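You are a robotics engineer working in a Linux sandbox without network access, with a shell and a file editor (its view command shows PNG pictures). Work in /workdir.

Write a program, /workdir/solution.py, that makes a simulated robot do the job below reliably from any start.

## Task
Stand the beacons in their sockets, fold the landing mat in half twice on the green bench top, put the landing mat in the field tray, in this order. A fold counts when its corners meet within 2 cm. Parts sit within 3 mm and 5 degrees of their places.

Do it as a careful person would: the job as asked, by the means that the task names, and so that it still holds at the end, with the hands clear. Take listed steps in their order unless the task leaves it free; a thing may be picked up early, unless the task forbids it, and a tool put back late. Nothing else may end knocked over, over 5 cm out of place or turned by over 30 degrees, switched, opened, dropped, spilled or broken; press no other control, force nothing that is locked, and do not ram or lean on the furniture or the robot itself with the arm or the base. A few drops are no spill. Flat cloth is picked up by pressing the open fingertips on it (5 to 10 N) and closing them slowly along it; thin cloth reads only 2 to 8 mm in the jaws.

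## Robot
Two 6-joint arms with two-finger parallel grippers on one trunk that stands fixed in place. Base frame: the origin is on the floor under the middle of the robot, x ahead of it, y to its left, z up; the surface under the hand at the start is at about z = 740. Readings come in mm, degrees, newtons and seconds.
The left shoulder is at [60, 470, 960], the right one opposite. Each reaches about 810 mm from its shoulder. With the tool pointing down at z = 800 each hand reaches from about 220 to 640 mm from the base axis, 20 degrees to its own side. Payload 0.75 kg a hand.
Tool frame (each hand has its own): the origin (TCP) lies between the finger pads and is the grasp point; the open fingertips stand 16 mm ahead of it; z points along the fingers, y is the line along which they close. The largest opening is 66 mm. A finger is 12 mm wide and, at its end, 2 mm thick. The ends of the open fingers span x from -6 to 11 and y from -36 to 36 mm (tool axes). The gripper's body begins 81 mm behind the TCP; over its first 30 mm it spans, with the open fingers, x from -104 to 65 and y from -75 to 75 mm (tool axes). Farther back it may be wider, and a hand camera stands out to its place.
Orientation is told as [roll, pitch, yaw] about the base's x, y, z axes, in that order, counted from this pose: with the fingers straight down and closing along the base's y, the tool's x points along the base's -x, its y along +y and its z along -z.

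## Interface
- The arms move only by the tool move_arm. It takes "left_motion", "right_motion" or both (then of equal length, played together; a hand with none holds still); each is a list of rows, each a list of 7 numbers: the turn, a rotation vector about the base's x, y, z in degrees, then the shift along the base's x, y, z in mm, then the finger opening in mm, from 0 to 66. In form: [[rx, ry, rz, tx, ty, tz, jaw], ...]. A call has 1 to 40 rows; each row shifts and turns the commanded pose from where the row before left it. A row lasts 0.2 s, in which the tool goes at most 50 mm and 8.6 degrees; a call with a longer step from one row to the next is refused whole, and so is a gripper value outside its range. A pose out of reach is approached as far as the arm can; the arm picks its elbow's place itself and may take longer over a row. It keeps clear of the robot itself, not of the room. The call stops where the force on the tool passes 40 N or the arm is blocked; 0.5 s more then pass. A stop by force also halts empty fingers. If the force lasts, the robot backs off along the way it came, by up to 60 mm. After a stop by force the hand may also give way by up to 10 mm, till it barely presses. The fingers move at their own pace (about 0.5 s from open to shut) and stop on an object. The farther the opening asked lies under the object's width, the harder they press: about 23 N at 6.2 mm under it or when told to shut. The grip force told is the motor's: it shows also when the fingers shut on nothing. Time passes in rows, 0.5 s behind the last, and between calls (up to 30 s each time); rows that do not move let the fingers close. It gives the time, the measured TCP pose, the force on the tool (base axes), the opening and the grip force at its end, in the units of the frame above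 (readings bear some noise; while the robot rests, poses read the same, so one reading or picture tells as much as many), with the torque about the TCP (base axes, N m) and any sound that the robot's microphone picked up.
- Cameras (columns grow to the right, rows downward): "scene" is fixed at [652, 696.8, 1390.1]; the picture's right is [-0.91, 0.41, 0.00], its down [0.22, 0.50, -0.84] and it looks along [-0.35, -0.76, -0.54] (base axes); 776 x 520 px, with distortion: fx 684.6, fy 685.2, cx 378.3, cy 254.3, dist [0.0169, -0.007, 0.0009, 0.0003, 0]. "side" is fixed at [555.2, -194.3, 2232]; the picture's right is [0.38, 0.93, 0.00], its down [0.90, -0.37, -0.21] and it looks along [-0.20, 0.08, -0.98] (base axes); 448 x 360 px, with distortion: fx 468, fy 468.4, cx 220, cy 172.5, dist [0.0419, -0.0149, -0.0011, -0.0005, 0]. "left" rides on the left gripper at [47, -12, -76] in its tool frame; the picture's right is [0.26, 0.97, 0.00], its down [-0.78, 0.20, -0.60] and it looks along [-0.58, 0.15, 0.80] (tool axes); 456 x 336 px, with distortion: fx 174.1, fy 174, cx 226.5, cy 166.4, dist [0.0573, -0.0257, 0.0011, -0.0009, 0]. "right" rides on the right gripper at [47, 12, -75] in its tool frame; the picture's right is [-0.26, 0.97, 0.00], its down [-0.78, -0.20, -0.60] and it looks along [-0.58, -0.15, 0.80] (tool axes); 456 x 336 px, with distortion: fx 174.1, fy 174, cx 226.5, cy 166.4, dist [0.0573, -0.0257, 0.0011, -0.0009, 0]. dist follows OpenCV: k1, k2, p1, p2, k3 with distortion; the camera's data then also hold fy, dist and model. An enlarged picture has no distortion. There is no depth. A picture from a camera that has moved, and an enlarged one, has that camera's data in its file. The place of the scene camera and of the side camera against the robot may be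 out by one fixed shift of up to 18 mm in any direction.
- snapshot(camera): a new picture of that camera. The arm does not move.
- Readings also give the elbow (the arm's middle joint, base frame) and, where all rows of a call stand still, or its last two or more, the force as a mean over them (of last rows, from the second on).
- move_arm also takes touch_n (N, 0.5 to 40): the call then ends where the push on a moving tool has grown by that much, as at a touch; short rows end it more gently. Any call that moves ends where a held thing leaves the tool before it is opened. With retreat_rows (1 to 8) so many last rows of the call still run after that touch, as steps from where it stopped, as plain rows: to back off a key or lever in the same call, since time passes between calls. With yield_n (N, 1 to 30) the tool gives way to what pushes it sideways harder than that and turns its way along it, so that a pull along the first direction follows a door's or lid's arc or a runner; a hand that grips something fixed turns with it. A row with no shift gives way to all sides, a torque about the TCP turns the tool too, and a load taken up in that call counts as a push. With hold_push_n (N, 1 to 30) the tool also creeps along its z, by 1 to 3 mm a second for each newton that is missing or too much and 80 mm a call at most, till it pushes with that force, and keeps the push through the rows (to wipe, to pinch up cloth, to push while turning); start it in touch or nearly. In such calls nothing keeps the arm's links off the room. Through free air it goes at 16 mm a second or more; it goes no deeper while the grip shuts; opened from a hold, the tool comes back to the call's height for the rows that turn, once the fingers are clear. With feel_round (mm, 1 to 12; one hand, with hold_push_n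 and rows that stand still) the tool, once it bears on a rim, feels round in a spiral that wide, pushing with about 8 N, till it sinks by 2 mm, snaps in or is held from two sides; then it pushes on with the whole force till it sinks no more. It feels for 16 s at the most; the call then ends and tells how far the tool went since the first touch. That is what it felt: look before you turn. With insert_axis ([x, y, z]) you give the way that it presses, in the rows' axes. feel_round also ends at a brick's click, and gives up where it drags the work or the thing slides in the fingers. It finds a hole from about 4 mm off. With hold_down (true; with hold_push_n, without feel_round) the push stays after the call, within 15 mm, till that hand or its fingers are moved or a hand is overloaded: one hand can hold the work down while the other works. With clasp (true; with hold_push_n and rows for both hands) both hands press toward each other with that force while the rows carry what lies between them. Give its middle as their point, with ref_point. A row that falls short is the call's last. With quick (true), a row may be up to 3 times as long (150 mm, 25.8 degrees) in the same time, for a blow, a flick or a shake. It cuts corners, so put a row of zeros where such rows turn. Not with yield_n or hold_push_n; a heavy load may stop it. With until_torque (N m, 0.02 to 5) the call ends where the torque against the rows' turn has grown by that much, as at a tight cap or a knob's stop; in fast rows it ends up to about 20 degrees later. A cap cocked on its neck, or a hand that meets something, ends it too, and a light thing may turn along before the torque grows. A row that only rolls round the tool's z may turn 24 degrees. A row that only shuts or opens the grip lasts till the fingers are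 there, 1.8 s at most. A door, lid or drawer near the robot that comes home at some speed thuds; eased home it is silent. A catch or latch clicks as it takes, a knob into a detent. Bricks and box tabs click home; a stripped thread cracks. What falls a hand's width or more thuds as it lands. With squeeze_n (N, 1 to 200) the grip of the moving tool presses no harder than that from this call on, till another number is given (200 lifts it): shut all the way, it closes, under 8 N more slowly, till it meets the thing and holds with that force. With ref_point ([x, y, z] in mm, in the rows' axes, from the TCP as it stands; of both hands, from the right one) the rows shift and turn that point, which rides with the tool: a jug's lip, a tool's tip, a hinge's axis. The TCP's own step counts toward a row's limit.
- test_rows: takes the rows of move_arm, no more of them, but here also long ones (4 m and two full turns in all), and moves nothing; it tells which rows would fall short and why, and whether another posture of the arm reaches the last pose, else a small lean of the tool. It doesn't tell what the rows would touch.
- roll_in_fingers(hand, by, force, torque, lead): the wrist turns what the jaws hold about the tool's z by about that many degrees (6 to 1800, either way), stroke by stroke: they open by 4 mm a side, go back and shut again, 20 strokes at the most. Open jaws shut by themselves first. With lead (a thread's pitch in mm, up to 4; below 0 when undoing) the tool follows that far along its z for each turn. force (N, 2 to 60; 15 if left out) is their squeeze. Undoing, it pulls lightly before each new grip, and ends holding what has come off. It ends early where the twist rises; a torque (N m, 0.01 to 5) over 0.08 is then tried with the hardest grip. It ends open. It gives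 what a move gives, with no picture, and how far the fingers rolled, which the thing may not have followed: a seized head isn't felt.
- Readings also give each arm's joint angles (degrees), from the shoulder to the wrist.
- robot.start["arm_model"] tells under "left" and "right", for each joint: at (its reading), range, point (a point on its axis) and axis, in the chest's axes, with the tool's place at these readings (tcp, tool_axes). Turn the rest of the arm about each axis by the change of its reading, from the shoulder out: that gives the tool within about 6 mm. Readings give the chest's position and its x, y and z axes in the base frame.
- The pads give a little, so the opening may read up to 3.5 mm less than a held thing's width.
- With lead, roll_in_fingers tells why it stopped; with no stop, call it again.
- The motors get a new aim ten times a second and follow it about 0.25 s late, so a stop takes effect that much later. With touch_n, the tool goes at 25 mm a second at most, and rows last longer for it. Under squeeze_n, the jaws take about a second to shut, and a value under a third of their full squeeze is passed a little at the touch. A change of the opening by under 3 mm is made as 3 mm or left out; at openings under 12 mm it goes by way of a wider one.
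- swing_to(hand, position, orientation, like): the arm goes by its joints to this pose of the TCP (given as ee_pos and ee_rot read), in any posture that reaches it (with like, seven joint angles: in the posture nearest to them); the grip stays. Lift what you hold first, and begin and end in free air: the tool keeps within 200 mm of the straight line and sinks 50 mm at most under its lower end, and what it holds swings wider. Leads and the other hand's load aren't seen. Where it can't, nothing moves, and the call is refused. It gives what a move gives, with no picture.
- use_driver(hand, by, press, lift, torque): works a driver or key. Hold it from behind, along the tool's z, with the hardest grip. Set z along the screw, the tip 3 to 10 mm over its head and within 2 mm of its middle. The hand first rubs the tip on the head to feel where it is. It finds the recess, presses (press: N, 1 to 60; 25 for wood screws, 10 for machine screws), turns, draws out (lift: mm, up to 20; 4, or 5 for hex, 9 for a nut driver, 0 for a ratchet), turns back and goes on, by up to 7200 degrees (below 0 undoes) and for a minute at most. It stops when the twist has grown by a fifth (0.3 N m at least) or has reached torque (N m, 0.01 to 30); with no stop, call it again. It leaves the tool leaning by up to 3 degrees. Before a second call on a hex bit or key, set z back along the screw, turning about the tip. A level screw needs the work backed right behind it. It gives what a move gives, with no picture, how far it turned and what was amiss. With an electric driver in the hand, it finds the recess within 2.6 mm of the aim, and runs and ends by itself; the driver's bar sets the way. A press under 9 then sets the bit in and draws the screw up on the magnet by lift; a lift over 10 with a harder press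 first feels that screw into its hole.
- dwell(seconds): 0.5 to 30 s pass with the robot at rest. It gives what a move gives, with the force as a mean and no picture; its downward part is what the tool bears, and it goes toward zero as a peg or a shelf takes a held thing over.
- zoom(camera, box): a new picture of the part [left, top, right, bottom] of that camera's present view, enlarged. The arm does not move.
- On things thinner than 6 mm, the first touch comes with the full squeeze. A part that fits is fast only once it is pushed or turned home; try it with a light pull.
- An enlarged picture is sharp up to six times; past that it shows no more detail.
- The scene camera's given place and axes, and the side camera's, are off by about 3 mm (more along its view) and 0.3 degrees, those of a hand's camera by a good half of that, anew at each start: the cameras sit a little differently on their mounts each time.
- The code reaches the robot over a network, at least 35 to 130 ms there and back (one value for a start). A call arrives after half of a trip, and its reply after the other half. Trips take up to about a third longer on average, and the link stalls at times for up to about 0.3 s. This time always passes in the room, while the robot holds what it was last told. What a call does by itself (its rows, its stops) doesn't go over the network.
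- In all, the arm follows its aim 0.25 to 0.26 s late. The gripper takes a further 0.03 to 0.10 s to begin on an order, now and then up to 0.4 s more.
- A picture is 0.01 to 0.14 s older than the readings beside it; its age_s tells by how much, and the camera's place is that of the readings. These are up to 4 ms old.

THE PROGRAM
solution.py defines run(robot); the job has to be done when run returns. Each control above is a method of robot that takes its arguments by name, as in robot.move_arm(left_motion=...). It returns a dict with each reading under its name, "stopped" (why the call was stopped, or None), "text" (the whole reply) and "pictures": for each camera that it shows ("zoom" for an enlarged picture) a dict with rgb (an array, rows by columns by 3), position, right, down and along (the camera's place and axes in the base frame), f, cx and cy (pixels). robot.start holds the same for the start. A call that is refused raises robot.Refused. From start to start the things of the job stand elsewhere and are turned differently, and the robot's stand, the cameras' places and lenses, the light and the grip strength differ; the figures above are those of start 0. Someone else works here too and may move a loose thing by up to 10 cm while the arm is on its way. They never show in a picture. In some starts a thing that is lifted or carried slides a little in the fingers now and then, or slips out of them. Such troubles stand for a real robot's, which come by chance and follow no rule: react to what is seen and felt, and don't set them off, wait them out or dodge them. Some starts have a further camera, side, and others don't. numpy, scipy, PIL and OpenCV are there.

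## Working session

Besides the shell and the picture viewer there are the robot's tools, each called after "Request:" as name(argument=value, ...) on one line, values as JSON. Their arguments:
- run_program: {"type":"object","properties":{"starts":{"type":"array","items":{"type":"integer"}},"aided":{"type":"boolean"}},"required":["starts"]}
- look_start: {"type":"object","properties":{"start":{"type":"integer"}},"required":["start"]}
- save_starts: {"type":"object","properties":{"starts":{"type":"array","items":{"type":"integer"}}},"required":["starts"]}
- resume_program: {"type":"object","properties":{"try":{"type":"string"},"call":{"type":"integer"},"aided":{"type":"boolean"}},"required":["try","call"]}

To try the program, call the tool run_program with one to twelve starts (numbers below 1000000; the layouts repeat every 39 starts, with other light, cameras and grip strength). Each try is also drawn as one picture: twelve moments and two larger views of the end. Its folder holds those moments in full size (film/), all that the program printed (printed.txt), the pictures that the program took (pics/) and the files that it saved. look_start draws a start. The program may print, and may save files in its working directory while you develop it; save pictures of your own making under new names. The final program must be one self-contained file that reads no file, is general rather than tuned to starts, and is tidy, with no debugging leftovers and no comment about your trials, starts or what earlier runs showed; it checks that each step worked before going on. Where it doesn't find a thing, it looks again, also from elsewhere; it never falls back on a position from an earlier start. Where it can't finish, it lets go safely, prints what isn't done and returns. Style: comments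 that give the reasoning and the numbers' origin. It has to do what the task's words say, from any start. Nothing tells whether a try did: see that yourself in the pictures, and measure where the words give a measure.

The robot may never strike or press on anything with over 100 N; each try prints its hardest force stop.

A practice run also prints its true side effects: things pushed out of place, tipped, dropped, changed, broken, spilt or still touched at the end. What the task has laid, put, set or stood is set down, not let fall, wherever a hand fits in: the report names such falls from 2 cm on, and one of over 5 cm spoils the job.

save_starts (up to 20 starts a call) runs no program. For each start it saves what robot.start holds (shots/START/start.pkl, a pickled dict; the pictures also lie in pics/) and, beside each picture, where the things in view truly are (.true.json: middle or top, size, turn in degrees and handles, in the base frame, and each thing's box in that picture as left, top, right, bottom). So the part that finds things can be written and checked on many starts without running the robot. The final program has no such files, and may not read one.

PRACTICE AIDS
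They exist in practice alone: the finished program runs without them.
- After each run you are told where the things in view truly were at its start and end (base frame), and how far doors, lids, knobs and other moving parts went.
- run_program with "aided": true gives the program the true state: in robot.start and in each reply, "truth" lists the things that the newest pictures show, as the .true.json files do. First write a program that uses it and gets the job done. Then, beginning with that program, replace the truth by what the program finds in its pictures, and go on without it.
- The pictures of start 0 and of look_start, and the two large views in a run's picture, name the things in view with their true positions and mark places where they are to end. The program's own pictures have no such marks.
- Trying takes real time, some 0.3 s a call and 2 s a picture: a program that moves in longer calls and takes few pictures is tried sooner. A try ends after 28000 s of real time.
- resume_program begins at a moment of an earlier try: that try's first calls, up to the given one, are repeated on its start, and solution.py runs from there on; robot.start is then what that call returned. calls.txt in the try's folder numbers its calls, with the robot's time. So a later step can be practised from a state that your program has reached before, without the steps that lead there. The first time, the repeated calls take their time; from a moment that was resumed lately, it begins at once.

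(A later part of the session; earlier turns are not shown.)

```bash
cd /workdir && cat src/00* src/05_dev.py src/10_geometry.py src/20_vision.py
```

```text
import pickle, os, time
DEV = dict(calls=0, n=0, truth=None, quiet=False)
def rnd(v, k=0):
    import numpy as np
    v = np.round(np.asarray(v, float), k)
    return (v.astype(int) if k == 0 else v).tolist()
def say(*a):
    with open('log.txt', 'a') as f: print(*a, file=f)
def log_move(rig, rows, options):
    r = rig.readings; out = []
    for h in rows:
        P = rig.pose(h); e = Rotation.from_matrix(P.R @ FINGERS_DOWN).as_euler('xyz', degrees=True)
        out.append(('%s %s %s F%s o%.1f g%.0f' % (h[0], rnd(P.p, 1), rnd(e, 1), rnd(r[h + '_force']), r[h + '_opening'], r[h + '_finger_force'])).replace(', ', ','))
    DEV['calls'] += 1
    say(' %d t=%.0f' % (DEV['calls'], r['clock']), ' | '.join(out), ' '.join(k for k in options if k != 'insert_axis'), (r['stopped'] or '')[:110], r.get('sound') or '')
def log_truth(reply):
    DEV['calls'] += 1
    t = reply.get('truth')
    if t:
        t = t['things'] if isinstance(t, dict) else t
        DEV['truth'] = t
        for m in t:
            if m['name'] == 'landing mat' and m['own_corners'] != DEV.get('mat'):
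                DEV['mat'] = m['own_corners']; say('  TRUE mat', rnd(m['own_corners']), 'top', m['top_z'], 'open', m['lies_open'])
def log_fit(rig, side, view, marks, fit):
    say(('  fit d%d %s %s %s sd%s %d/%d' % (DEV['n'] + 1, side, rnd(fit.turn, 1), rnd(fit.shift), rnd(fit.spread[:3], 1) + rnd(fit.spread[3:]), fit.met.sum(), fit.in_sight.sum())).replace(', ', ','))
    im = view.rgb.copy(); uv = marks_in_picture(view, marks)[1]
    for (u, v), ok in zip(uv[fit.in_sight], fit.met[fit.in_sight]): cv2.circle(im, (int(round(u)), int(round(v))), 1, (0, 0, 255) if ok else (255, 0, 255), -1)
    save('fit_' + side, im)
def save(name, im):
    DEV['n'] += 1
    cv2.imwrite('d%03d_%s.png' % (DEV['n'], name), np.clip(im, 0, 255).astype(np.uint8)[..., ::-1])
def save_plan(name, plan, lines=(), dots=()):
    im = np.clip(plan.rgb, 0, 255).astype(np.uint8)
    for l in lines: cv2.polylines(im, [np.round(np.asarray(l) - plan.low).astype(np.int32)], False, (0, 255, 255), 1)
    for d in dots: cv2.circle(im, tuple(int(x) for x in np.round(np.asarray(d)[:2] - plan.low)), 3, (255, 0, 255), -1)
    save(name, im.transpose(1, 0, 2)[::-1, ::-1])
def log_dome(view, foot, uv, offset):
    if norm(foot - view.eye) > 400: return
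    say('  dome d%d' % (DEV['n'] + 1), rnd(foot, 1), 'n', len(offset), 'rms %.2f' % np.sqrt(np.mean(offset**2)))
    if DEV['quiet']: return
    im = cv2.resize(view.rgb, None, fx=2, fy=2, interpolation=cv2.INTER_CUBIC)
    cv2.polylines(im, [np.round(silhouette(view, foot + BEACON) * 2 + 0.5).astype(np.int32)], True, (0, 255, 255), 1)
    for u, v in uv: cv2.circle(im, (int(round(2 * u + .5)), int(round(2 * v + .5))), 1, (0, 0, 255), -1)
    save('dome', im)
import copy
import itertools
from functools import cached_property
from typing import NamedTuple

import cv2
import numpy as np
from scipy.spatial.transform import Rotation

# Lengths are in mm, angles in degrees, forces in N; places are in the base frame.
BENCH = 740.0            # height of the bench top, from the task
TIP = 16.0               # the fingertips stand this far ahead of the TCP
WIDE = 66.0              # largest opening
UPPER_ARM, FOREARM, WRIST = 305.8, 300.0, 199.7   # link lengths, from the arm model
SHOULDER = {"left": np.array([60.0, 470.0, 960.0]), "right": np.array([60.0, -470.0, 960.0])}
STAND_FRONT, STAND_TOP = 173.0, 846.0             # the robot's own stand, triangulated in pictures
FINGERS_DOWN = np.diag([-1.0, 1.0, -1.0])         # tool axes at roll = pitch = yaw = 0
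UP = np.array([0.0, 0.0, 1.0])


class Pose(NamedTuple):
    """Place of a TCP and the tool's axes (as columns)."""
    p: np.ndarray
    R: np.ndarray

    def shifted(self, by):
        return Pose(self.p + by, self.R)


def unit(v):
    v = np.asarray(v, float)
    return v / max(np.linalg.norm(v), 1e-9)


def norm(v):
    return np.linalg.norm(v, axis=-1)


def at_height(xy, z):
    return np.array([xy[0], xy[1], z], float)


def way(angle):
    """Level unit vector (x, y) of a heading."""
    return np.array([np.cos(np.radians(angle)), np.sin(np.radians(angle))])


def heading_of(v):
    return float(np.degrees(np.arctan2(v[1], v[0])))


def wrap(angle):
    return (angle + 180.0) % 360.0 - 180.0


def left_of(v):
    """The (x, y) vector or vectors turned a quarter turn to the left."""
    return np.stack([-v[..., 1], v[..., 0]], -1)


def turn(vector):
    return Rotation.from_rotvec(vector, degrees=True).as_matrix()


def turn_vector(R):
    return Rotation.from_matrix(R).as_rotvec(degrees=True)


def tool_axes(heading, lean=0.0):
    """Fingers down, the hand camera looking toward `heading`, the fingertips leaning that way by
    `lean`. The lean is about the closing line, so both fingertips stay at one height."""
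    return Rotation.from_euler("yz", [-lean, heading], degrees=True).as_matrix() @ FINGERS_DOWN


def tips_at(point, R):
    """The pose that has the middle between the fingertips at `point`."""
    return Pose(np.asarray(point, float) - TIP * R[:, 2], R)


def reach_to_spare(side, pose):
    """How much farther out the wrist could go. Joint 2 ends with the upper arm 9 degrees above
    level, which shortens the reach for wrists below that line."""
    d = pose.p - WRIST * pose.R[:, 2] - SHOULDER[side]
    out = np.hypot(d[0], d[1])
    if d[2] > out * np.tan(np.radians(9.0)):
        return UPPER_ARM + FOREARM - np.hypot(out, d[2])
    elbow = UPPER_ARM * way(9.0)
    if out < elbow[0]:
        return FOREARM
    return FOREARM - np.hypot(out - elbow[0], d[2] - elbow[1])


# Corners of the hand's bulk in tool axes: finger rail, hand camera, and the box opposite the camera.
HAND = np.array([(x, y, z) for xs, ys, zs in (((-35, 30), (-76, 76), (-81, -125)), ((30, 66), (-32, 32), (-60, -100)),
                                              ((-104, -35), (-28, 28), (-81, -150)))
                 for x in xs for y in ys for z in zs], float)


def stand_clearance(pose):
    corners = pose.p + HAND @ pose.R.T
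    return np.maximum(corners[:, 0] - STAND_FRONT, corners[:, 2] - STAND_TOP).min()


def elbow_of(side, pose):
    """The elbow's place (elbow up) for a pose."""
    d = pose.p - WRIST * pose.R[:, 2] - SHOULDER[side]
    out, far = np.hypot(d[0], d[1]), min(norm(d), UPPER_ARM + FOREARM - 1)
    rise = np.arctan2(d[2], out) + np.arccos((UPPER_ARM**2 + far**2 - FOREARM**2) / (2 * UPPER_ARM * far))
    return SHOULDER[side] + UPPER_ARM * at_height(np.cos(rise) * d[:2] / out, np.sin(rise))


def arm_balls(side, pose):
    """Balls (x, y, z, radius) that cover an arm, to tell what it hides from a camera."""
    wrist, elbow = pose.p - WRIST * pose.R[:, 2], elbow_of(side, pose)
    balls = [(*(a + (b - a) * t), 55.0)
             for a, b in ((SHOULDER[side] - 110 * UP, SHOULDER[side]), (SHOULDER[side], elbow), (elbow, wrist))
             for t in np.linspace(0, 1, 8)]
    hand = [(0, 0, -170, 55), (0, 0, -120, 55), (0, 50, -100, 50), (0, -50, -100, 50), (-75, 0, -120, 55),
            (45, 0, -85, 32), (0, 35, -50, 42), (0, -35, -50, 42), (0, 25, -5, 30), (0, -25, -5, 30)]
    return np.array(balls + [(*(pose.p + pose.R @ ball[:3]), ball[3]) for ball in hand])


def hidden(eye, points, balls):
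    """Which points an eye cannot see for the balls or for the robot's stand."""
    d = points - eye
    far = norm(d)
    d = d / far[:, None]
    out = np.zeros(len(points), bool)
    for *middle, radius in balls:
        to = np.array(middle) - eye
        along = d @ to
        out |= (along > 0) & (along < far + radius) & (to @ to - along**2 < radius**2)
    if eye[2] > STAND_TOP:
        crossing = eye[0] + d[:, 0] * (STAND_TOP - eye[2]) / np.minimum(d[:, 2], -1e-6)
        out |= crossing < STAND_FRONT + 4
    return out


# ---------------------------------------------------------------- pictures

GREEN, ORANGE, YELLOW, AMBER = range(4)   # bench, mat, sockets, beacon domes


class View:
    """A picture with its camera. `blind` marks pixels that show the robot itself."""

    def __init__(self, picture, name=""):
        self.name = name
        self.rgb = np.asarray(picture["rgb"])
        self.eye = np.array(picture["position"], float)
        self.axes = np.array([picture["right"], picture["down"], picture["along"]], float)
        self.f = np.array([picture["f"], picture.get("fy", picture["f"])], float)
        self.centre = np.array([picture["cx"], picture["cy"]], float)
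        self.dist = np.array(picture.get("dist", np.zeros(5)), float)
        self.size = np.array(self.rgb.shape[1::-1])
        self.blind = np.zeros(self.rgb.shape[:2], bool)

    def correct(self, R, shift, pivot):
        """Turn the camera about `pivot` and shift it."""
        self.eye = pivot + shift + R @ (self.eye - pivot)
        self.axes = self.axes @ R.T

    def project(self, points):
        q = (np.asarray(points, float) - self.eye) @ self.axes.T
        x, y = (q[..., k] / np.maximum(q[..., 2], 1e-3) for k in (0, 1))
        k1, k2, p1, p2, k3 = self.dist
        r = np.minimum(x * x + y * y, 3.0)    # the lens model folds back outside the picture
        gain = 1 + r * (k1 + r * (k2 + r * k3))
        uv = np.stack([x * gain + 2 * p1 * x * y + p2 * (r + 2 * x * x),
                       y * gain + p1 * (r + 2 * y * y) + 2 * p2 * x * y], -1) * self.f + self.centre
        return np.where((q[..., 2:] > 5) & (np.abs(x) + np.abs(y) < 6)[..., None], uv, -1e4)

    def rays(self, uv):
        K = np.array([[self.f[0], 0, self.centre[0]], [0, self.f[1], self.centre[1]], [0, 0, 1]])
        flat = cv2.undistortPoints(np.array(uv, float).reshape(-1, 1, 2), K, self.dist).reshape(-1, 2)
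        return np.c_[flat, np.ones(len(flat))] @ self.axes

    def on_plane(self, uv, z=BENCH):
        d = self.rays(uv)
        return self.eye + d * ((z - self.eye[2]) / np.minimum(d[:, 2], -1e-3))[:, None]

    def inside(self, uv, margin=2):
        return ((uv >= margin) & (uv <= self.size - 1 - margin)).all(-1)

    def sees(self, points):
        uv = self.project(points)
        return self.inside(uv) & (self.sample(self.blind, uv) == 0)

    @staticmethod
    def sample(image, uv):
        uv = np.asarray(uv, np.float32)
        grid = uv.reshape(len(uv), -1, 2)
        got = cv2.remap(np.asarray(image, np.float32), grid[..., 0], grid[..., 1], cv2.INTER_LINEAR,
                        borderMode=cv2.BORDER_REPLICATE)
        return got.reshape(uv.shape[:-1] + image.shape[2:])

    @cached_property
    def smooth(self):
        return cv2.GaussianBlur(self.rgb.astype(np.float32), (0, 0), 0.8)

    @cached_property
    def masks(self):
        return colour_masks(self.smooth)

    @cached_property
    def levels(self):
        """For each colour a measure that is linear in the pixel, so its steepest step is the edge."""
        r, g, b = np.moveaxis(self.smooth, 2, 0)
        return [2 * g - r - b, r - g, (r + g) / 2 - b, r - b]

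    def edges_along(self, colour, uv, normal, reach):
        """From each pixel, the distance along its normal to the nearest place where the colour
        ends (nan where there is none within reach)."""
        t = np.arange(-reach - 3, reach + 4.0)
        line = uv[:, None] + normal[:, None] * t[:, None]
        level, there = self.sample(self.levels[colour], line), self.sample(self.masks[colour], line) > 0.5
        bad = (self.sample(self.blind, line) > 0) | ~self.inside(line, 1)
        step = level[:, :-2] - level[:, 2:]
        before, here, after = step[:, 1:-3], step[:, 2:-2], step[:, 3:-1]
        ok = ((here >= before) & (here > after) & (here > np.maximum(0.2 * level[:, :-6], 4))
              & (there[:, :-6] | there[:, 1:-5]) & ~(there[:, 5:-1] & there[:, 6:]) & ~bad[:, :-6] & ~bad[:, 6:])
        offset = t[3:-3] + 0.5 * (before - after) / np.minimum(before + after - 2 * here, -1e-6)
        best = np.where(ok, np.abs(offset), np.inf).argmin(1)
        rows = np.arange(len(uv))
        return np.where(ok[rows, best], offset[rows, best], np.nan)


def colour_masks(rgb):
    """Colour classes by log ratios, which brightness leaves alone. A colour cast moves greys along
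    u + v = 0; the bench lies at u + v = 0.45, the mat at (-0.8, 0.7), the domes at u = -0.42 and
    the sockets at u = -0.2, both with v over 0.7."""
    r, g, b = np.moveaxis(np.asarray(rgb, np.float32) + 8, -1, 0)
    u, v, top = np.log(g / r), np.log(g / b), np.maximum(r, g)
    return [(u + v > 0.27) & (u > 0.08) & (v > -0.1) & (v < 0.4) & (top > 42),
            (u < -0.42) & (v > 0.25) & (v < -1.45 * u) & (top > 75),
            (u > -0.33) & (u < 0) & (v > 0.5) & (top > 55),
            (u <= -0.29) & (v > 0.5) & (v > -1.55 * u) & (top > 48)]


def finger_shadow(view, pose, opening):
    """Pixels of a hand's picture that its own fingers cover: hulls of the tapering fingers, with
    a margin for the camera's mount."""
    mask = np.zeros(view.rgb.shape[:2], np.uint8)
    hull = np.array([(x, y, z) for xs, ys, z in (((-7, 8), (-1, 3), 17), ((-14, 19), (-1, 27), -45),
                                                 ((-14, 19), (-1, 27), -80)) for x in xs for y in ys], float)
    for sign in (-1, 1):
        points = (hull + [0, opening / 2, 0]) * [1, sign, 1]
        q = (points @ pose.R.T + pose.p - view.eye) @ view.axes.T
        uv = q[:, :2] / np.maximum(q[:, 2:], 4) * view.f + view.centre
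        cv2.fillConvexPoly(mask, cv2.convexHull(np.clip(uv, -5e3, 5e3).astype(np.int32)), 1)
    return cv2.dilate(mask, np.ones((9, 9), np.uint8)) > 0


def arm_shadow(view, balls):
    """Pixels whose sight of the bench the arms or the stand cut off (worked out on a coarse grid)."""
    w, h = view.size
    u, v = np.meshgrid(np.arange(2, w, 4.0), np.arange(2, h, 4.0))
    cut = hidden(view.eye, view.on_plane(np.c_[u.ravel(), v.ravel()]), balls).reshape(u.shape)
    return cv2.resize(cut.astype(np.uint8), (int(w), int(h)), interpolation=cv2.INTER_NEAREST) > 0


# A mark is a point on an edge where a colour ends: x, y, foot and top height of the wall that it
# belongs to (equal for flat edges), the normal (x, y) out of the colour, and the colour.

def edge_marks(view, colour, spacing=5.0):
    """Marks for the edges of a colour in a picture, taken to lie on the bench."""
    mask = cv2.morphologyEx(view.masks[colour].astype(np.uint8), cv2.MORPH_OPEN, np.ones((3, 3), np.uint8))
    rims = [c[:, 0].astype(float) for c in cv2.findContours(mask, cv2.RETR_LIST, cv2.CHAIN_APPROX_NONE)[0]
            if len(c) > 60]
    if not rims:
        return np.zeros((0, 7))
    uv = np.vstack(rims)
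    run = np.vstack([np.roll(c, -3, 0) - np.roll(c, 3, 0) for c in rims])
    straight = norm(run) > 5
    uv, normal = uv[straight], left_of(run[straight]) / norm(run[straight])[:, None]
    offset = view.edges_along(colour, uv, normal, 3)
    found = np.isfinite(offset)
    if not found.any():
        return np.zeros((0, 7))
    uv, normal = uv[found] + normal[found] * offset[found, None], normal[found]
    points = view.on_plane(uv, BENCH + 0.5)
    outward = left_of((view.on_plane(uv + left_of(normal), BENCH + 0.5) - points)[:, :2])
    outward *= np.sign((outward * (view.on_plane(uv + normal, BENCH + 0.5) - points)[:, :2]).sum(1))[:, None]
    marks = np.c_[points, points[:, 2], outward / np.maximum(norm(outward), 1e-9)[:, None], np.full(len(uv), colour)]
    return marks[np.unique(np.round(marks[:, :2] / spacing), axis=0, return_index=True)[1]]


def marks_in_picture(view, marks):
    """The marks' points as the camera sees them (a wall's foot where its face shows, else its
    top), their pixels, their normals in the picture and the pixels per mm across them."""
    outward = np.c_[marks[:, 4:6], np.zeros(len(marks))]
    facing = ((view.eye[:2] - marks[:, :2]) * outward[:, :2]).sum(1) > 0
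    points = np.c_[marks[:, :2], np.where(facing == (marks[:, 6] != GREEN), marks[:, 2], marks[:, 3])]
    uv = view.project(points)
    normal = left_of(view.project(points + np.cross(UP, outward)) - uv)
    normal /= np.maximum(norm(normal), 1e-9)[:, None]
    scale = (normal * (view.project(points + outward) - uv)).sum(1)
    return points, uv, normal * np.sign(scale)[:, None], np.abs(scale)


class Fit(NamedTuple):
    """A camera's correction (turn vector, shift), its standard errors, and which marks were in
    sight and which of those were met."""
    turn: np.ndarray
    shift: np.ndarray
    spread: np.ndarray
    in_sight: np.ndarray
    met: np.ndarray


def locate(view, marks, pivot, doubt, reaches=(30, 24, 16, 10, 6, 4, 4), slack=1.0, first=(0, 0, 0)):
    """The correction of a view's camera that lays the marks on the picture's edges. `doubt` holds
    the prior errors of the turn and of the shift; `slack` is how far (mm) a good mark may be off."""
    view.masks, view.levels     # worked out once, before the view is copied
    start, x = copy.copy(view), np.r_[first, np.zeros(3)]
    prior = np.diag(1 / np.concatenate([np.broadcast_to(d, 3) for d in doubt])**2.0)
    information = prior

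    def moved(by):
        other = copy.copy(start)
        other.correct(turn(by[:3]), by[3:], pivot)
        return other

    for reach in reaches:
        points, uv, normal, scale = marks_in_picture(moved(x), marks)
        in_sight = view.inside(uv, 4) & (view.sample(view.blind, uv) == 0)
        offset = np.full(len(marks), np.nan)
        for colour in np.unique(marks[in_sight, 6]).astype(int):
            some = in_sight & (marks[:, 6] == colour)
            offset[some] = view.edges_along(colour, uv[some], normal[some], reach)
        met = np.isfinite(offset)
        if met.sum() < 10:
            met[:] = False
            break
        points, normal, goal = points[met], normal[met], (uv + normal * offset[:, None])[met]
        noise = np.hypot(0.5, slack * scale[met])
        for _ in range(4):
            now = moved(x).project(points)
            miss = ((goal - now) * normal).sum(1)
            J = np.stack([((moved(x + d).project(points) - now) * normal).sum(1) / 0.05 for d in 0.05 * np.eye(6)], 1)
            # Geman-McClure weights drop raised cloth and wrong matches; neighbouring marks err
            # alike, so each counts as a tenth of a measurement.
            weight = 0.1 / noise**2 / (1 + (miss / np.maximum(noise, reach / 6))**2)**2
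            information = J.T @ (J * weight[:, None]) + prior
            x = x + np.linalg.solve(information, J.T @ (weight * miss) - prior @ x)
        met[met] = np.abs(miss) < 2 * noise
    return Fit(x[:3], x[3:], np.sqrt(np.diag(np.linalg.inv(information))), in_sight, met)


class Plan:
    """The bench seen from straight above at 1 mm a pixel, pieced together from views; the first
    view that shows a place paints it."""

    def __init__(self, views, low, high, z=BENCH + 1):
        self.low = np.floor(low)
        x, y = np.meshgrid(*(np.arange(a, b) for a, b in zip(self.low, high)))
        points = np.dstack([x, y, np.full(x.shape, z)])
        self.rgb, self.known = np.zeros(points.shape, np.float32), np.zeros(x.shape, bool)
        for view in views:
            uv = view.project(points)
            new = view.inside(uv) & (view.sample(view.blind, uv) == 0) & ~self.known
            self.rgb[new] = view.sample(view.smooth, uv)[new]
            self.known |= new
        self.masks = [mask & self.known for mask in colour_masks(self.rgb)]

    def at(self, image, xy):
        return View.sample(image, np.asarray(xy) - self.low)


def disc(radius):
    return cv2.getStructuringElement(cv2.MORPH_ELLIPSE, (2 * radius + 1, 2 * radius + 1))


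def morph(mask, operation, radius):
    return cv2.morphologyEx(mask.astype(np.uint8), operation, disc(radius)) > 0cat: 'src/00*': No such file or directory
```

```bash
cd /workdir && cat src/25_mat.py src/30_rig.py
```

```text
# ---------------------------------------------------------------- the mat in a plan

MAT = 360.0      # the mat's side and the width of its dark hem, measured in enlarged pictures
HEM = 8.0


class Corner(NamedTuple):
    """A corner of the mat's outline: its tip and the directions of its two edges. Seen from the
    tip, `port` is the edge on the left."""
    tip: np.ndarray
    port: np.ndarray
    starboard: np.ndarray

    @property
    def inward(self):
        return unit(self.port + self.starboard)


class Mat:
    """The mat's outline in a plan: the largest orange patch with its print and its hem."""

    def __init__(self, plan):
        self.plan = plan
        self.outline = None
        count, labels, stats, _ = cv2.connectedComponentsWithStats(
            morph(morph(plan.masks[ORANGE], cv2.MORPH_OPEN, 1), cv2.MORPH_CLOSE, 12).astype(np.uint8))
        if count < 2 or stats[1:, cv2.CC_STAT_AREA].max() < 4000:
            return
        cloth = labels == 1 + stats[1:, cv2.CC_STAT_AREA].argmax()
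        # At a square corner the hem reaches 1.4 times its width beyond the orange.
        hem = morph(cloth, cv2.MORPH_DILATE, int(1.5 * HEM) + 2) & ~plan.masks[GREEN] & ~plan.masks[AMBER] & plan.known
        rim = max(cv2.findContours(morph(cloth | hem, cv2.MORPH_OPEN, 1).astype(np.uint8), cv2.RETR_EXTERNAL,
                                   cv2.CHAIN_APPROX_NONE)[0], key=cv2.contourArea)
        if cv2.contourArea(rim, True) < 0:
            rim = rim[::-1]
        self.mask = cv2.fillPoly(np.zeros(cloth.shape, np.uint8), [rim], 1) > 0
        self.outline = rim[:, 0] + plan.low     # counterclockwise
        self.area = float(self.mask.sum())
        self.middle = np.argwhere(self.mask).mean(0)[::-1] + plan.low
        self.whole = not (morph(self.mask, cv2.MORPH_DILATE, 4) & ~plan.known).any()

    def corners(self):
        """The four corners of the largest quadrilateral in the outline, counterclockwise."""
        hull = np.sort(cv2.convexHull(self.outline.astype(np.float32), returnPoints=False)[:, 0])
        points = self.outline[hull]
        best, picked = -1.0, None
        for i in range(len(points)):
            for j in range(i + 2, len(points)):
                height = (points - points[i]) @ left_of(points[j] - points[i])
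                if np.ptp(height) > best:
                    best, picked = np.ptp(height), (i, j, height.argmin(), height.argmax())
        return [self.corner_at(hull[k]) for k in sorted(picked)]

    def corner_at(self, index):
        n = len(self.outline)
        tip = self.outline[index]
        edges = []
        for sense in (-1, 1):
            run = self.outline[(index + sense * np.arange(1, 70)) % n]
            run = run[(norm(run - tip) > 6) & (norm(run - tip) < 50)]
            edges.append(unit(run.mean(0) - tip) if len(run) else unit(self.middle - tip))
        return Corner(tip.astype(float), *edges)


# ---------------------------------------------------------------- the robot

SIDES = ("left", "right")


class Trouble(Exception):
    """A step did not work; the text says which."""


class Rig:
    """The arms and cameras. Poses given to it and taken from it are true poses in the frame of
    the main fixed camera; it keeps, for each hand, how far the readings lie from those."""

    def __init__(self, robot):
        self.robot = robot
        self.readings = robot.start
        pictures = robot.start["pictures"]
        if "scene" not in pictures: pictures = {n: robot.snapshot(camera=n)["pictures"][n] for n in ("side", "scene")}  #DEV
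        if "clock" not in robot.start: self.readings = robot.dwell(seconds=0.5)  #DEV
        self.fixed = {name: View(pictures[name]) for name in ("side", "scene") if name in pictures}
        self.fixed_fits = {}
        self.jaw = dict.fromkeys(SIDES, WIDE)
        self.error = {side: Pose(np.zeros(3), np.eye(3)) for side in SIDES}
        self.located = dict.fromkeys(SIDES, False)

    def read_pose(self, side):
        R = Rotation.from_euler("xyz", self.readings[side + "_ee_rot"], degrees=True).as_matrix() @ FINGERS_DOWN
        return Pose(np.array(self.readings[side + "_ee_pos"], float), R)

    def pose(self, side):
        read, error = self.read_pose(side), self.error[side]
        return Pose(read.p + error.p, error.R @ read.R)

    def tips(self, side):
        pose = self.pose(side)
        return pose.p + TIP * pose.R[:, 2]

    def opening(self, side):
        return self.readings[side + "_opening"]

    def play(self, rows, **options):
        """One call of move_arm with rows of (turn, shift, jaw) for each hand; returns why it stopped."""
        motions = {side + "_motion": [[*map(float, w), *map(float, d), float(jaw)] for w, d, jaw in some]
                   for side, some in rows.items()}
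        self.readings = self.robot.move_arm(**motions, **options)
        for side, some in rows.items():
            self.jaw[side] = some[-1][2]
        log_move(self, rows, options)  #DEV
        return self.readings["stopped"]

    def follow(self, paths, step=40.0, jaws=None, **options):
        """Move the hands together through lists of poses, `step` mm a row at the most. Rows are
        reckoned from the measured pose, so the joints' lag does not pile up."""
        last = {side: self.pose(side) for side in paths}
        rows = {side: [] for side in paths}
        jaws = {**self.jaw, **(jaws or {})}
        for goals in zip(*paths.values()):
            legs = {side: (turn_vector(goal.R @ last[side].R.T), goal.p - last[side].p)
                    for side, goal in zip(paths, goals)}
            count = int(max(max(norm(w) / 8.0, norm(d) / step) for w, d in legs.values())) + 1
            for side, (w, d) in legs.items():
                rows[side] += [(w / count, d / count, jaws[side])] * count
            last = dict(zip(paths, goals))
        for first in range(0, len(next(iter(rows.values()))), 40):
            stopped = self.play({side: some[first:first + 40] for side, some in rows.items()}, **options)
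            if stopped:
                return stopped
        return None

    def go(self, goals, **options):
        return self.follow({side: [goal] for side, goal in goals.items()}, **options)

    def settle(self, goals, within=1.5, degrees=0.5, tries=3):
        """Joint friction leaves the tool short of its aim; repeating the rest closes in on it."""
        for _ in range(tries):
            off = {side: goal for side, goal in goals.items()
                   if norm(goal.p - self.pose(side).p) > within
                   or norm(turn_vector(goal.R @ self.pose(side).R.T)) > degrees}
            if not off or self.go(off):
                break

    def set_jaws(self, jaws, **options):
        return self.play({side: [(np.zeros(3), np.zeros(3), jaw)] for side, jaw in jaws.items()}, **options)

    def hold_still(self, sides, rows, **options):
        return self.play({side: [(np.zeros(3), np.zeros(3), self.jaw[side])] * rows for side in sides}, **options)

    def park(self, sides=SIDES):
        """Straight up, then out beside the shoulders, where the arms hide nothing on the bench."""
        paths = {}
        for side in sides:
            now, out = self.pose(side), np.sign(SHOULDER[side][1])
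            goal = Pose(np.array([235.0, 625.0 * out, 1050.0]), tool_axes(0))
            if norm(goal.p - now.p) > 40:
                up = now.shifted(UP * max(0.0, 900.0 - now.p[2]))
                via = Pose(np.array([340.0, 420.0 * out, 1030.0]), goal.R) if now.p[1] * out < 420 else goal
                paths[side] = [up, via, goal]
        if paths:
            self.follow(paths, step=48.0)

    def balls(self, sides=SIDES):
        return np.vstack([arm_balls(side, self.pose(side)) for side in sides])

    def fixed_view(self, name, around=None):
        """A new picture from a fixed camera, enlarged on the points `around` if given."""
        if around is None:
            reply = self.robot.snapshot(camera=name)
            view = View(reply["pictures"][name], name)
        else:
            whole = self.fixed[name]
            uv = np.clip(whole.project(around), 0, whole.size)
            half = np.clip((np.ptp(uv, axis=0) / whole.size).max(), 1 / 6, 1) * whole.size / 2
            middle = np.clip((uv.min(0) + uv.max(0)) / 2, half, whole.size - half)
            reply = self.robot.zoom(camera=name, box=[int(x) for x in (*(middle - half), *(middle + half))])
            view = View(reply["pictures"]["zoom"], name)
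        log_truth(reply)  #DEV
        if name in self.fixed_fits:
            fit = self.fixed_fits[name]
            view.correct(turn(fit.turn), fit.shift, view.eye)
        view.blind = arm_shadow(view, self.balls())
        return view

    def hand_view(self, side, marks=None, load=None):
        """A new picture from a hand's camera, and the fit that places it among the marks. A good
        fit renews the hand's error: readings are off by up to 6 degrees and, with the fixed
        camera's own shift, 20 mm; from pose to pose that changes by about 1.5 degrees and 4 mm."""
        reply = self.robot.snapshot(camera=side)
        view = View(reply["pictures"][side], side)
        log_truth(reply)  #DEV
        read, error = self.read_pose(side), self.error[side]
        shadow = finger_shadow(view, read, self.opening(side))
        view.correct(error.R, error.p, read.p)
        view.blind = shadow | arm_shadow(view, self.balls([s for s in SIDES if s != side]))
        if marks is None:
            return view, None
        if load is not None:
            view.blind |= shadow_of(view, load)
        pivot, doubt = read.p + error.p, (1.5, 4.0) if self.located[side] else (4.0, 10.0)
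        fit = locate(view, marks, pivot, doubt)
        if fit.met.sum() < 0.6 * fit.in_sight.sum():     # perhaps caught on the wrong edges
            others = [locate(view, marks, pivot, doubt, first=first) for first in doubt[0] * np.r_[np.eye(3), -np.eye(3)]]
            fit = max([fit] + others, key=lambda f: f.met.sum())
        good = fit.met.sum() >= max(20, 0.3 * fit.in_sight.sum())
        if good:
            view.correct(turn(fit.turn), fit.shift, pivot)
            self.error[side] = Pose(error.p + fit.shift, turn(fit.turn) @ error.R)
            self.located[side] = True
        log_fit(self, side + ('' if good else '_BAD'), view, marks, fit)  #DEV
        return view, fit if good else None
```

```bash
cd /workdir && cat src/35_room.py src/40_beacons.py
```

```text
# ---------------------------------------------------------------- what lies where

def box(low, high, z=BENCH):
    return np.array([(x, y, z) for x in (low[0], high[0]) for y in (low[1], high[1])], float)


class Room:
    """What the cameras last showed of the bench, the tray, the beacons and the mat."""

    def __init__(self, rig):
        self.rig = rig
        self.main = next(iter(rig.fixed))
        self.bench = self.cloth = np.zeros((0, 7))
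        self.tray, self.beacons = None, []

    @property
    def marks(self):
        return np.vstack([self.bench, self.cloth] + ([self.tray.marks()] if self.tray else []))

    def survey(self):
        rig = self.rig
        rig.park()
        whole = rig.fixed_view(self.main)
        self.bench = bench_marks(whole)
        self.cloth = edge_marks(whole, ORANGE, 9.0)
        for name in rig.fixed:
            if name != self.main:
                other = rig.fixed_view(name)
                rig.fixed_fits[name] = locate(other, self.marks, other.eye, (0.5, 15.0), (20, 12, 8, 5, 4))
                other.correct(turn(rig.fixed_fits[name].turn), rig.fixed_fits[name].shift, other.eye)  #DEV
                log_fit(rig, name, other, self.marks, rig.fixed_fits[name])  #DEV
        self.look_at_tray()

    def views_of(self, low, high):
        """Pictures of a part of the bench, one after another for as long as more are asked for:
        from the fixed cameras, then from the right hand held high over it."""
        for name in self.rig.fixed:
            yield self.rig.fixed_view(name, box(low, high))
        for y in (-480.0, -250.0):
            self.rig.go({"right": Pose(np.array([340.0, y, 1040.0]), tool_axes(0, -15))}, step=48.0)
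            yield self.rig.hand_view("right", np.vstack([self.bench, self.cloth]))[0]

    def look_at_tray(self):
        low, high = (150, -800), (600, -150)
        for view in self.views_of(low, high):
            tray = find_tray(view, low, high)
            if tray and view.name in self.rig.fixed:
                view = self.rig.fixed_view(view.name, box(tray.middle - 200, tray.middle + 160))
            tray = tray and fit_tray(view, tray)
            if tray:
                self.tray = tray
                say('tray', view.name, rnd(tray.origin, 1), rnd(heading_of(tray.ahead), 1))  #DEV
                return
        raise Trouble("the field tray was not found")

    def look_at_beacons(self):
        self.beacons = []
        for view in self.views_of((170, -800), (800, 100)):
            for foot in find_domes(view):
                if all(norm(foot - other) > 30 for other in self.beacons):
                    fitted = fit_dome(view, foot + 4 * UP * self.tray.covers(foot), 0.5)
                    self.beacons.append(foot if fitted is None else fitted)
            if len(self.beacons) >= 3:
                break
        say('beacons', rnd(self.beacons))  #DEV

    def free_spot(self, near):
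        """The place on bare bench, 55 mm from everything, that is nearest to `near`."""
        low, high = near - 200, near + 200
        plan = Plan([self.rig.fixed_view(name, box(low, high)) for name in self.rig.fixed], low, high)
        spots = np.argwhere(morph(plan.masks[GREEN] | ~plan.known, cv2.MORPH_ERODE, 55))[:, ::-1] + plan.low
        spots = spots[(spots[:, 0] > 280) & ~self.tray.covers(spots, 55)]
        return at_height(spots[norm(spots - near).argmin()] if len(spots) else near, BENCH)

    def look_at_mat(self, low=(150, -250), high=(800, 600)):
        views = [self.rig.fixed_view(name, box(low, high)) for name in self.rig.fixed]
        self.cloth = edge_marks(views[0], ORANGE, 9.0)
        mat = Mat(Plan(views, low, high))
        if mat.outline is not None: save_plan('mat', mat.plan, [mat.outline], [c.tip for c in mat.corners()]); say('mat', rnd([c.tip for c in mat.corners()]), 'area %.2f' % (mat.area / MAT**2), mat.whole)  #DEV
        return mat


# ---------------------------------------------------------------- step 1: the beacons

GRIP_HEIGHT = 37.0     # TCP above the foot: the fingertips end 6 mm above a socket's rim
BEACON_JAWS = 58.0     # 11 mm to spare each side, yet clear of a neighbour 70 mm away
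LOW_CARRY = TRAY_RIM + 14                   # a carried foot clears the tray and the mat's ridge ...
HIGH_CARRY = BENCH + BEACON_HEIGHT + 22     # ... or also the standing beacons
DOWN = [0.0, 0.0, -1.0]


def distance_to_leg(point, a, b):
    share = np.clip((point - a) @ (b - a) / max((b - a) @ (b - a), 1e-9), 0, 1)
    return norm(point - a - share * (b - a))


class Beacons:
    """Takes the beacons to their sockets with the right hand, which alone reaches the tray."""

    def __init__(self, rig, room):
        self.rig, self.room = rig, room
        self.grip = np.zeros(3)     # the held beacon's foot in tool axes
        self.lean = 0.0             # the hand's lean with that beacon upright
        self.others = []

    def free_sockets(self):
        return [socket for socket in self.room.tray.sockets
                if all(norm((foot - socket)[:2]) > 8 for foot in self.room.beacons)]

    def loose(self):
        return [foot for foot in self.room.beacons
                if all(norm((foot - socket)[:2]) > 8 for socket in self.room.tray.sockets)]

    def run(self):
        rig, room = self.rig, self.room
        for _ in range(10):
            room.look_at_beacons()
            if not self.free_sockets():
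                return
            if not self.loose():
                raise Trouble("a beacon was not found")
            try:
                self.take(min(self.loose(), key=lambda p: norm(p[:2] - room.tray.origin)))
                if self.lean > 20 or not self.seat():
                    self.set_aside()
            except Trouble as trouble:
                print("Trying again:", trouble)
                say("TROUBLE", trouble)  #DEV
            self.let_go()
            rig.park(["right"])
            room.look_at_tray()
        raise Trouble("the beacons would not go into their sockets")

    def grasp_for(self, foot):
        """The most upright grasp within reach whose fingers keep clear of the other things."""
        def cost(heading, lean):
            pose = Pose(foot + GRIP_HEIGHT * UP, tool_axes(heading, lean))
            fingers = foot[:2] + np.outer([-42, -32, 32, 42], left_of(way(heading)))
            gap = min([norm(fingers - other[:2]).min() - BEACON_RADIUS for other in self.others] + [30.0])
            return (2 * abs(lean) + 0.1 * abs(heading) + 3 * (30 - gap) + 50 * self.room.tray.covers(fingers, 4).any()
                    + 50 * max(0, 20 - reach_to_spare("right", pose)) + 50 * max(0, 12 - stand_clearance(pose)))
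        return min(itertools.product(range(-60, 91, 15), range(-30, 46, 5)), key=lambda c: cost(*c))

    def take(self, foot):
        """Come down in stages and look at each: the beacon may be moved while the hand is on its way."""
        rig, room = self.rig, self.room
        self.others = [other for other in room.beacons if other is not foot]
        heights, stage = (130.0, 50.0, 0.0), 0
        for _ in range(12):
            if stage == 0:
                heading, self.lean = self.grasp_for(foot)
                say('TAKE', rnd(foot), heading, self.lean)  #DEV
            goal = Pose(foot + (GRIP_HEIGHT + heights[stage]) * UP, tool_axes(heading, self.lean))
            if rig.go({"right": goal}, step=(48.0, 25.0, 12.0)[stage], jaws={"right": BEACON_JAWS}):
                raise Trouble("the hand met something on its way to a beacon")
            if stage:
                rig.settle({"right": goal}, within=(3.0, 2.0)[stage - 1], degrees=1.0, tries=2)
            view, _ = rig.hand_view("right", room.marks)
            seen = min(find_domes(view), key=lambda p: norm(p - foot), default=foot)
            before, foot = foot, fit_dome(view, seen, 3.0)
            if foot is None or norm(foot - before) > 130 or any(norm(foot - other) < 25 for other in self.others):
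                raise Trouble("the beacon is no longer where it stood")
            off = rig.pose("right").R.T @ (foot + GRIP_HEIGHT * UP - rig.pose("right").p)
            if norm(foot - before) > (25, 10, 10)[stage]:
                rig.go({"right": rig.pose("right").shifted(max(heights[1] - heights[stage], 0) * UP)})
                stage = 0
            elif stage < 2:
                stage += 1
            elif (np.abs(off) < [3, 4, 3]).all():
                break
        else:
            raise Trouble("the hand did not come to rest round the beacon")
        rig.play({"right": [(np.zeros(3), np.zeros(3), jaw) for jaw in (48, 42, 37, 25)]})
        pose = rig.pose("right")
        self.grip = pose.R.T @ (foot - pose.p)
        self.check_hold()

    def check_hold(self):
        if abs(self.rig.opening("right") - 2 * DOME_RADIUS) > 5:
            raise Trouble("the beacon is not in the fingers")

    def held_foot(self):
        pose = self.rig.pose("right")
        return pose.p + pose.R @ self.grip

    def holding_at(self, foot):
        """The pose that has the held beacon upright with its foot there."""
        R = tool_axes(heading_of(self.room.tray.ahead), self.lean)
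        return Pose(foot - R @ self.grip, R)

    def carry(self, *places):
        """Lift and carry over the places, as low as what stands on the way allows."""
        stops = [self.held_foot()[:2]] + [place[:2] for place in places]
        crowded = any(distance_to_leg(other[:2], a, b) < 65 for other in self.others for a, b in zip(stops, stops[1:]))
        z = HIGH_CARRY if crowded else LOW_CARRY
        for _ in range(3):      # the soft joints lag behind a lift
            if self.held_foot()[2] < z - 6:
                self.rig.go({"right": self.rig.pose("right").shifted((z - self.held_foot()[2]) * UP)}, step=20.0)
        self.check_hold()
        self.rig.follow({"right": [self.holding_at(at_height(place, z)) for place in places]}, step=30.0)
        self.check_hold()

    def look_at_load(self):
        """Find the held beacon anew (it may slide in the fingers); also tell whether the sockets
        are where they were."""
        self.check_hold()
        marks = self.room.marks
        view, fit = self.rig.hand_view("right", marks, self.held_foot() + BEACON)
        foot = fit_dome(view, self.held_foot(), 3.0)
        if foot is not None:
            pose = self.rig.pose("right")
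            self.grip = pose.R.T @ (foot - pose.p)
        say('  grip', rnd(self.grip, 1))  #DEV
        return fit is not None and fit.met[marks[:, 6] == YELLOW].sum() >= 15

    def seat(self):
        """Stand the held beacon in the farthest free socket; tells whether it went in."""
        rig, room = self.rig, self.room
        for _ in range(3):
            socket = self.free_sockets()[0]
            say('SEAT', rnd(socket, 1))  #DEV
            self.carry(socket[:2] + 75 * room.tray.ahead, socket)
            if self.look_at_load():
                break
            rig.park(["right"])
            room.look_at_tray()
            room.look_at_beacons()
        else:
            return False
        over = lambda z: {"right": self.holding_at(at_height(socket, z))}
        if self.held_foot()[2] > SOCKET_TOP + 30:
            rig.go(over(SOCKET_TOP + 22), step=20.0)
        for attempt in range(3):
            rig.go(over(SOCKET_TOP + 8), step=10.0)
            for _ in range(4):      # the bore leaves 1 mm all round
                self.look_at_load()
                if norm((self.held_foot() - socket)[:2]) < 0.9:
                    break
                rig.settle(over(max(self.held_foot()[2], SOCKET_TOP + 4)), within=0.7, degrees=1.0)
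            self.press_down(18)
            if attempt and self.held_foot()[2] > TRAY_FLOOR + 8:
                self.press_down(12, feel_round=3)
            self.look_at_load()
            if TRAY_FLOOR + 3 < self.held_foot()[2] < TRAY_FLOOR + 10:
                self.press_down(10)
            say('  SEATED?', rnd(self.held_foot() - socket, 1))  #DEV
            if self.held_foot()[2] < TRAY_FLOOR + 5:
                return True
        return False

    def press_down(self, rows, **options):
        self.rig.hold_still(["right"], rows, hold_push_n=7, insert_axis=DOWN, **options)

    def set_aside(self):
        """Stand the held beacon on the bench near the tray, to take it again with a fresh, upright grip."""
        spot = self.room.free_spot(self.room.tray.middle + [0, 200])
        self.carry(spot)
        self.rig.go({"right": self.holding_at(spot + 10 * UP)}, step=12.0)
        self.press_down(14)

    def let_go(self):
        rig = self.rig
        rig.play({"right": [(np.zeros(3), np.zeros(3), jaw) for jaw in (42, BEACON_JAWS)]})
        rig.go({"right": rig.pose("right").shifted(80 * UP)}, step=25.0)
```

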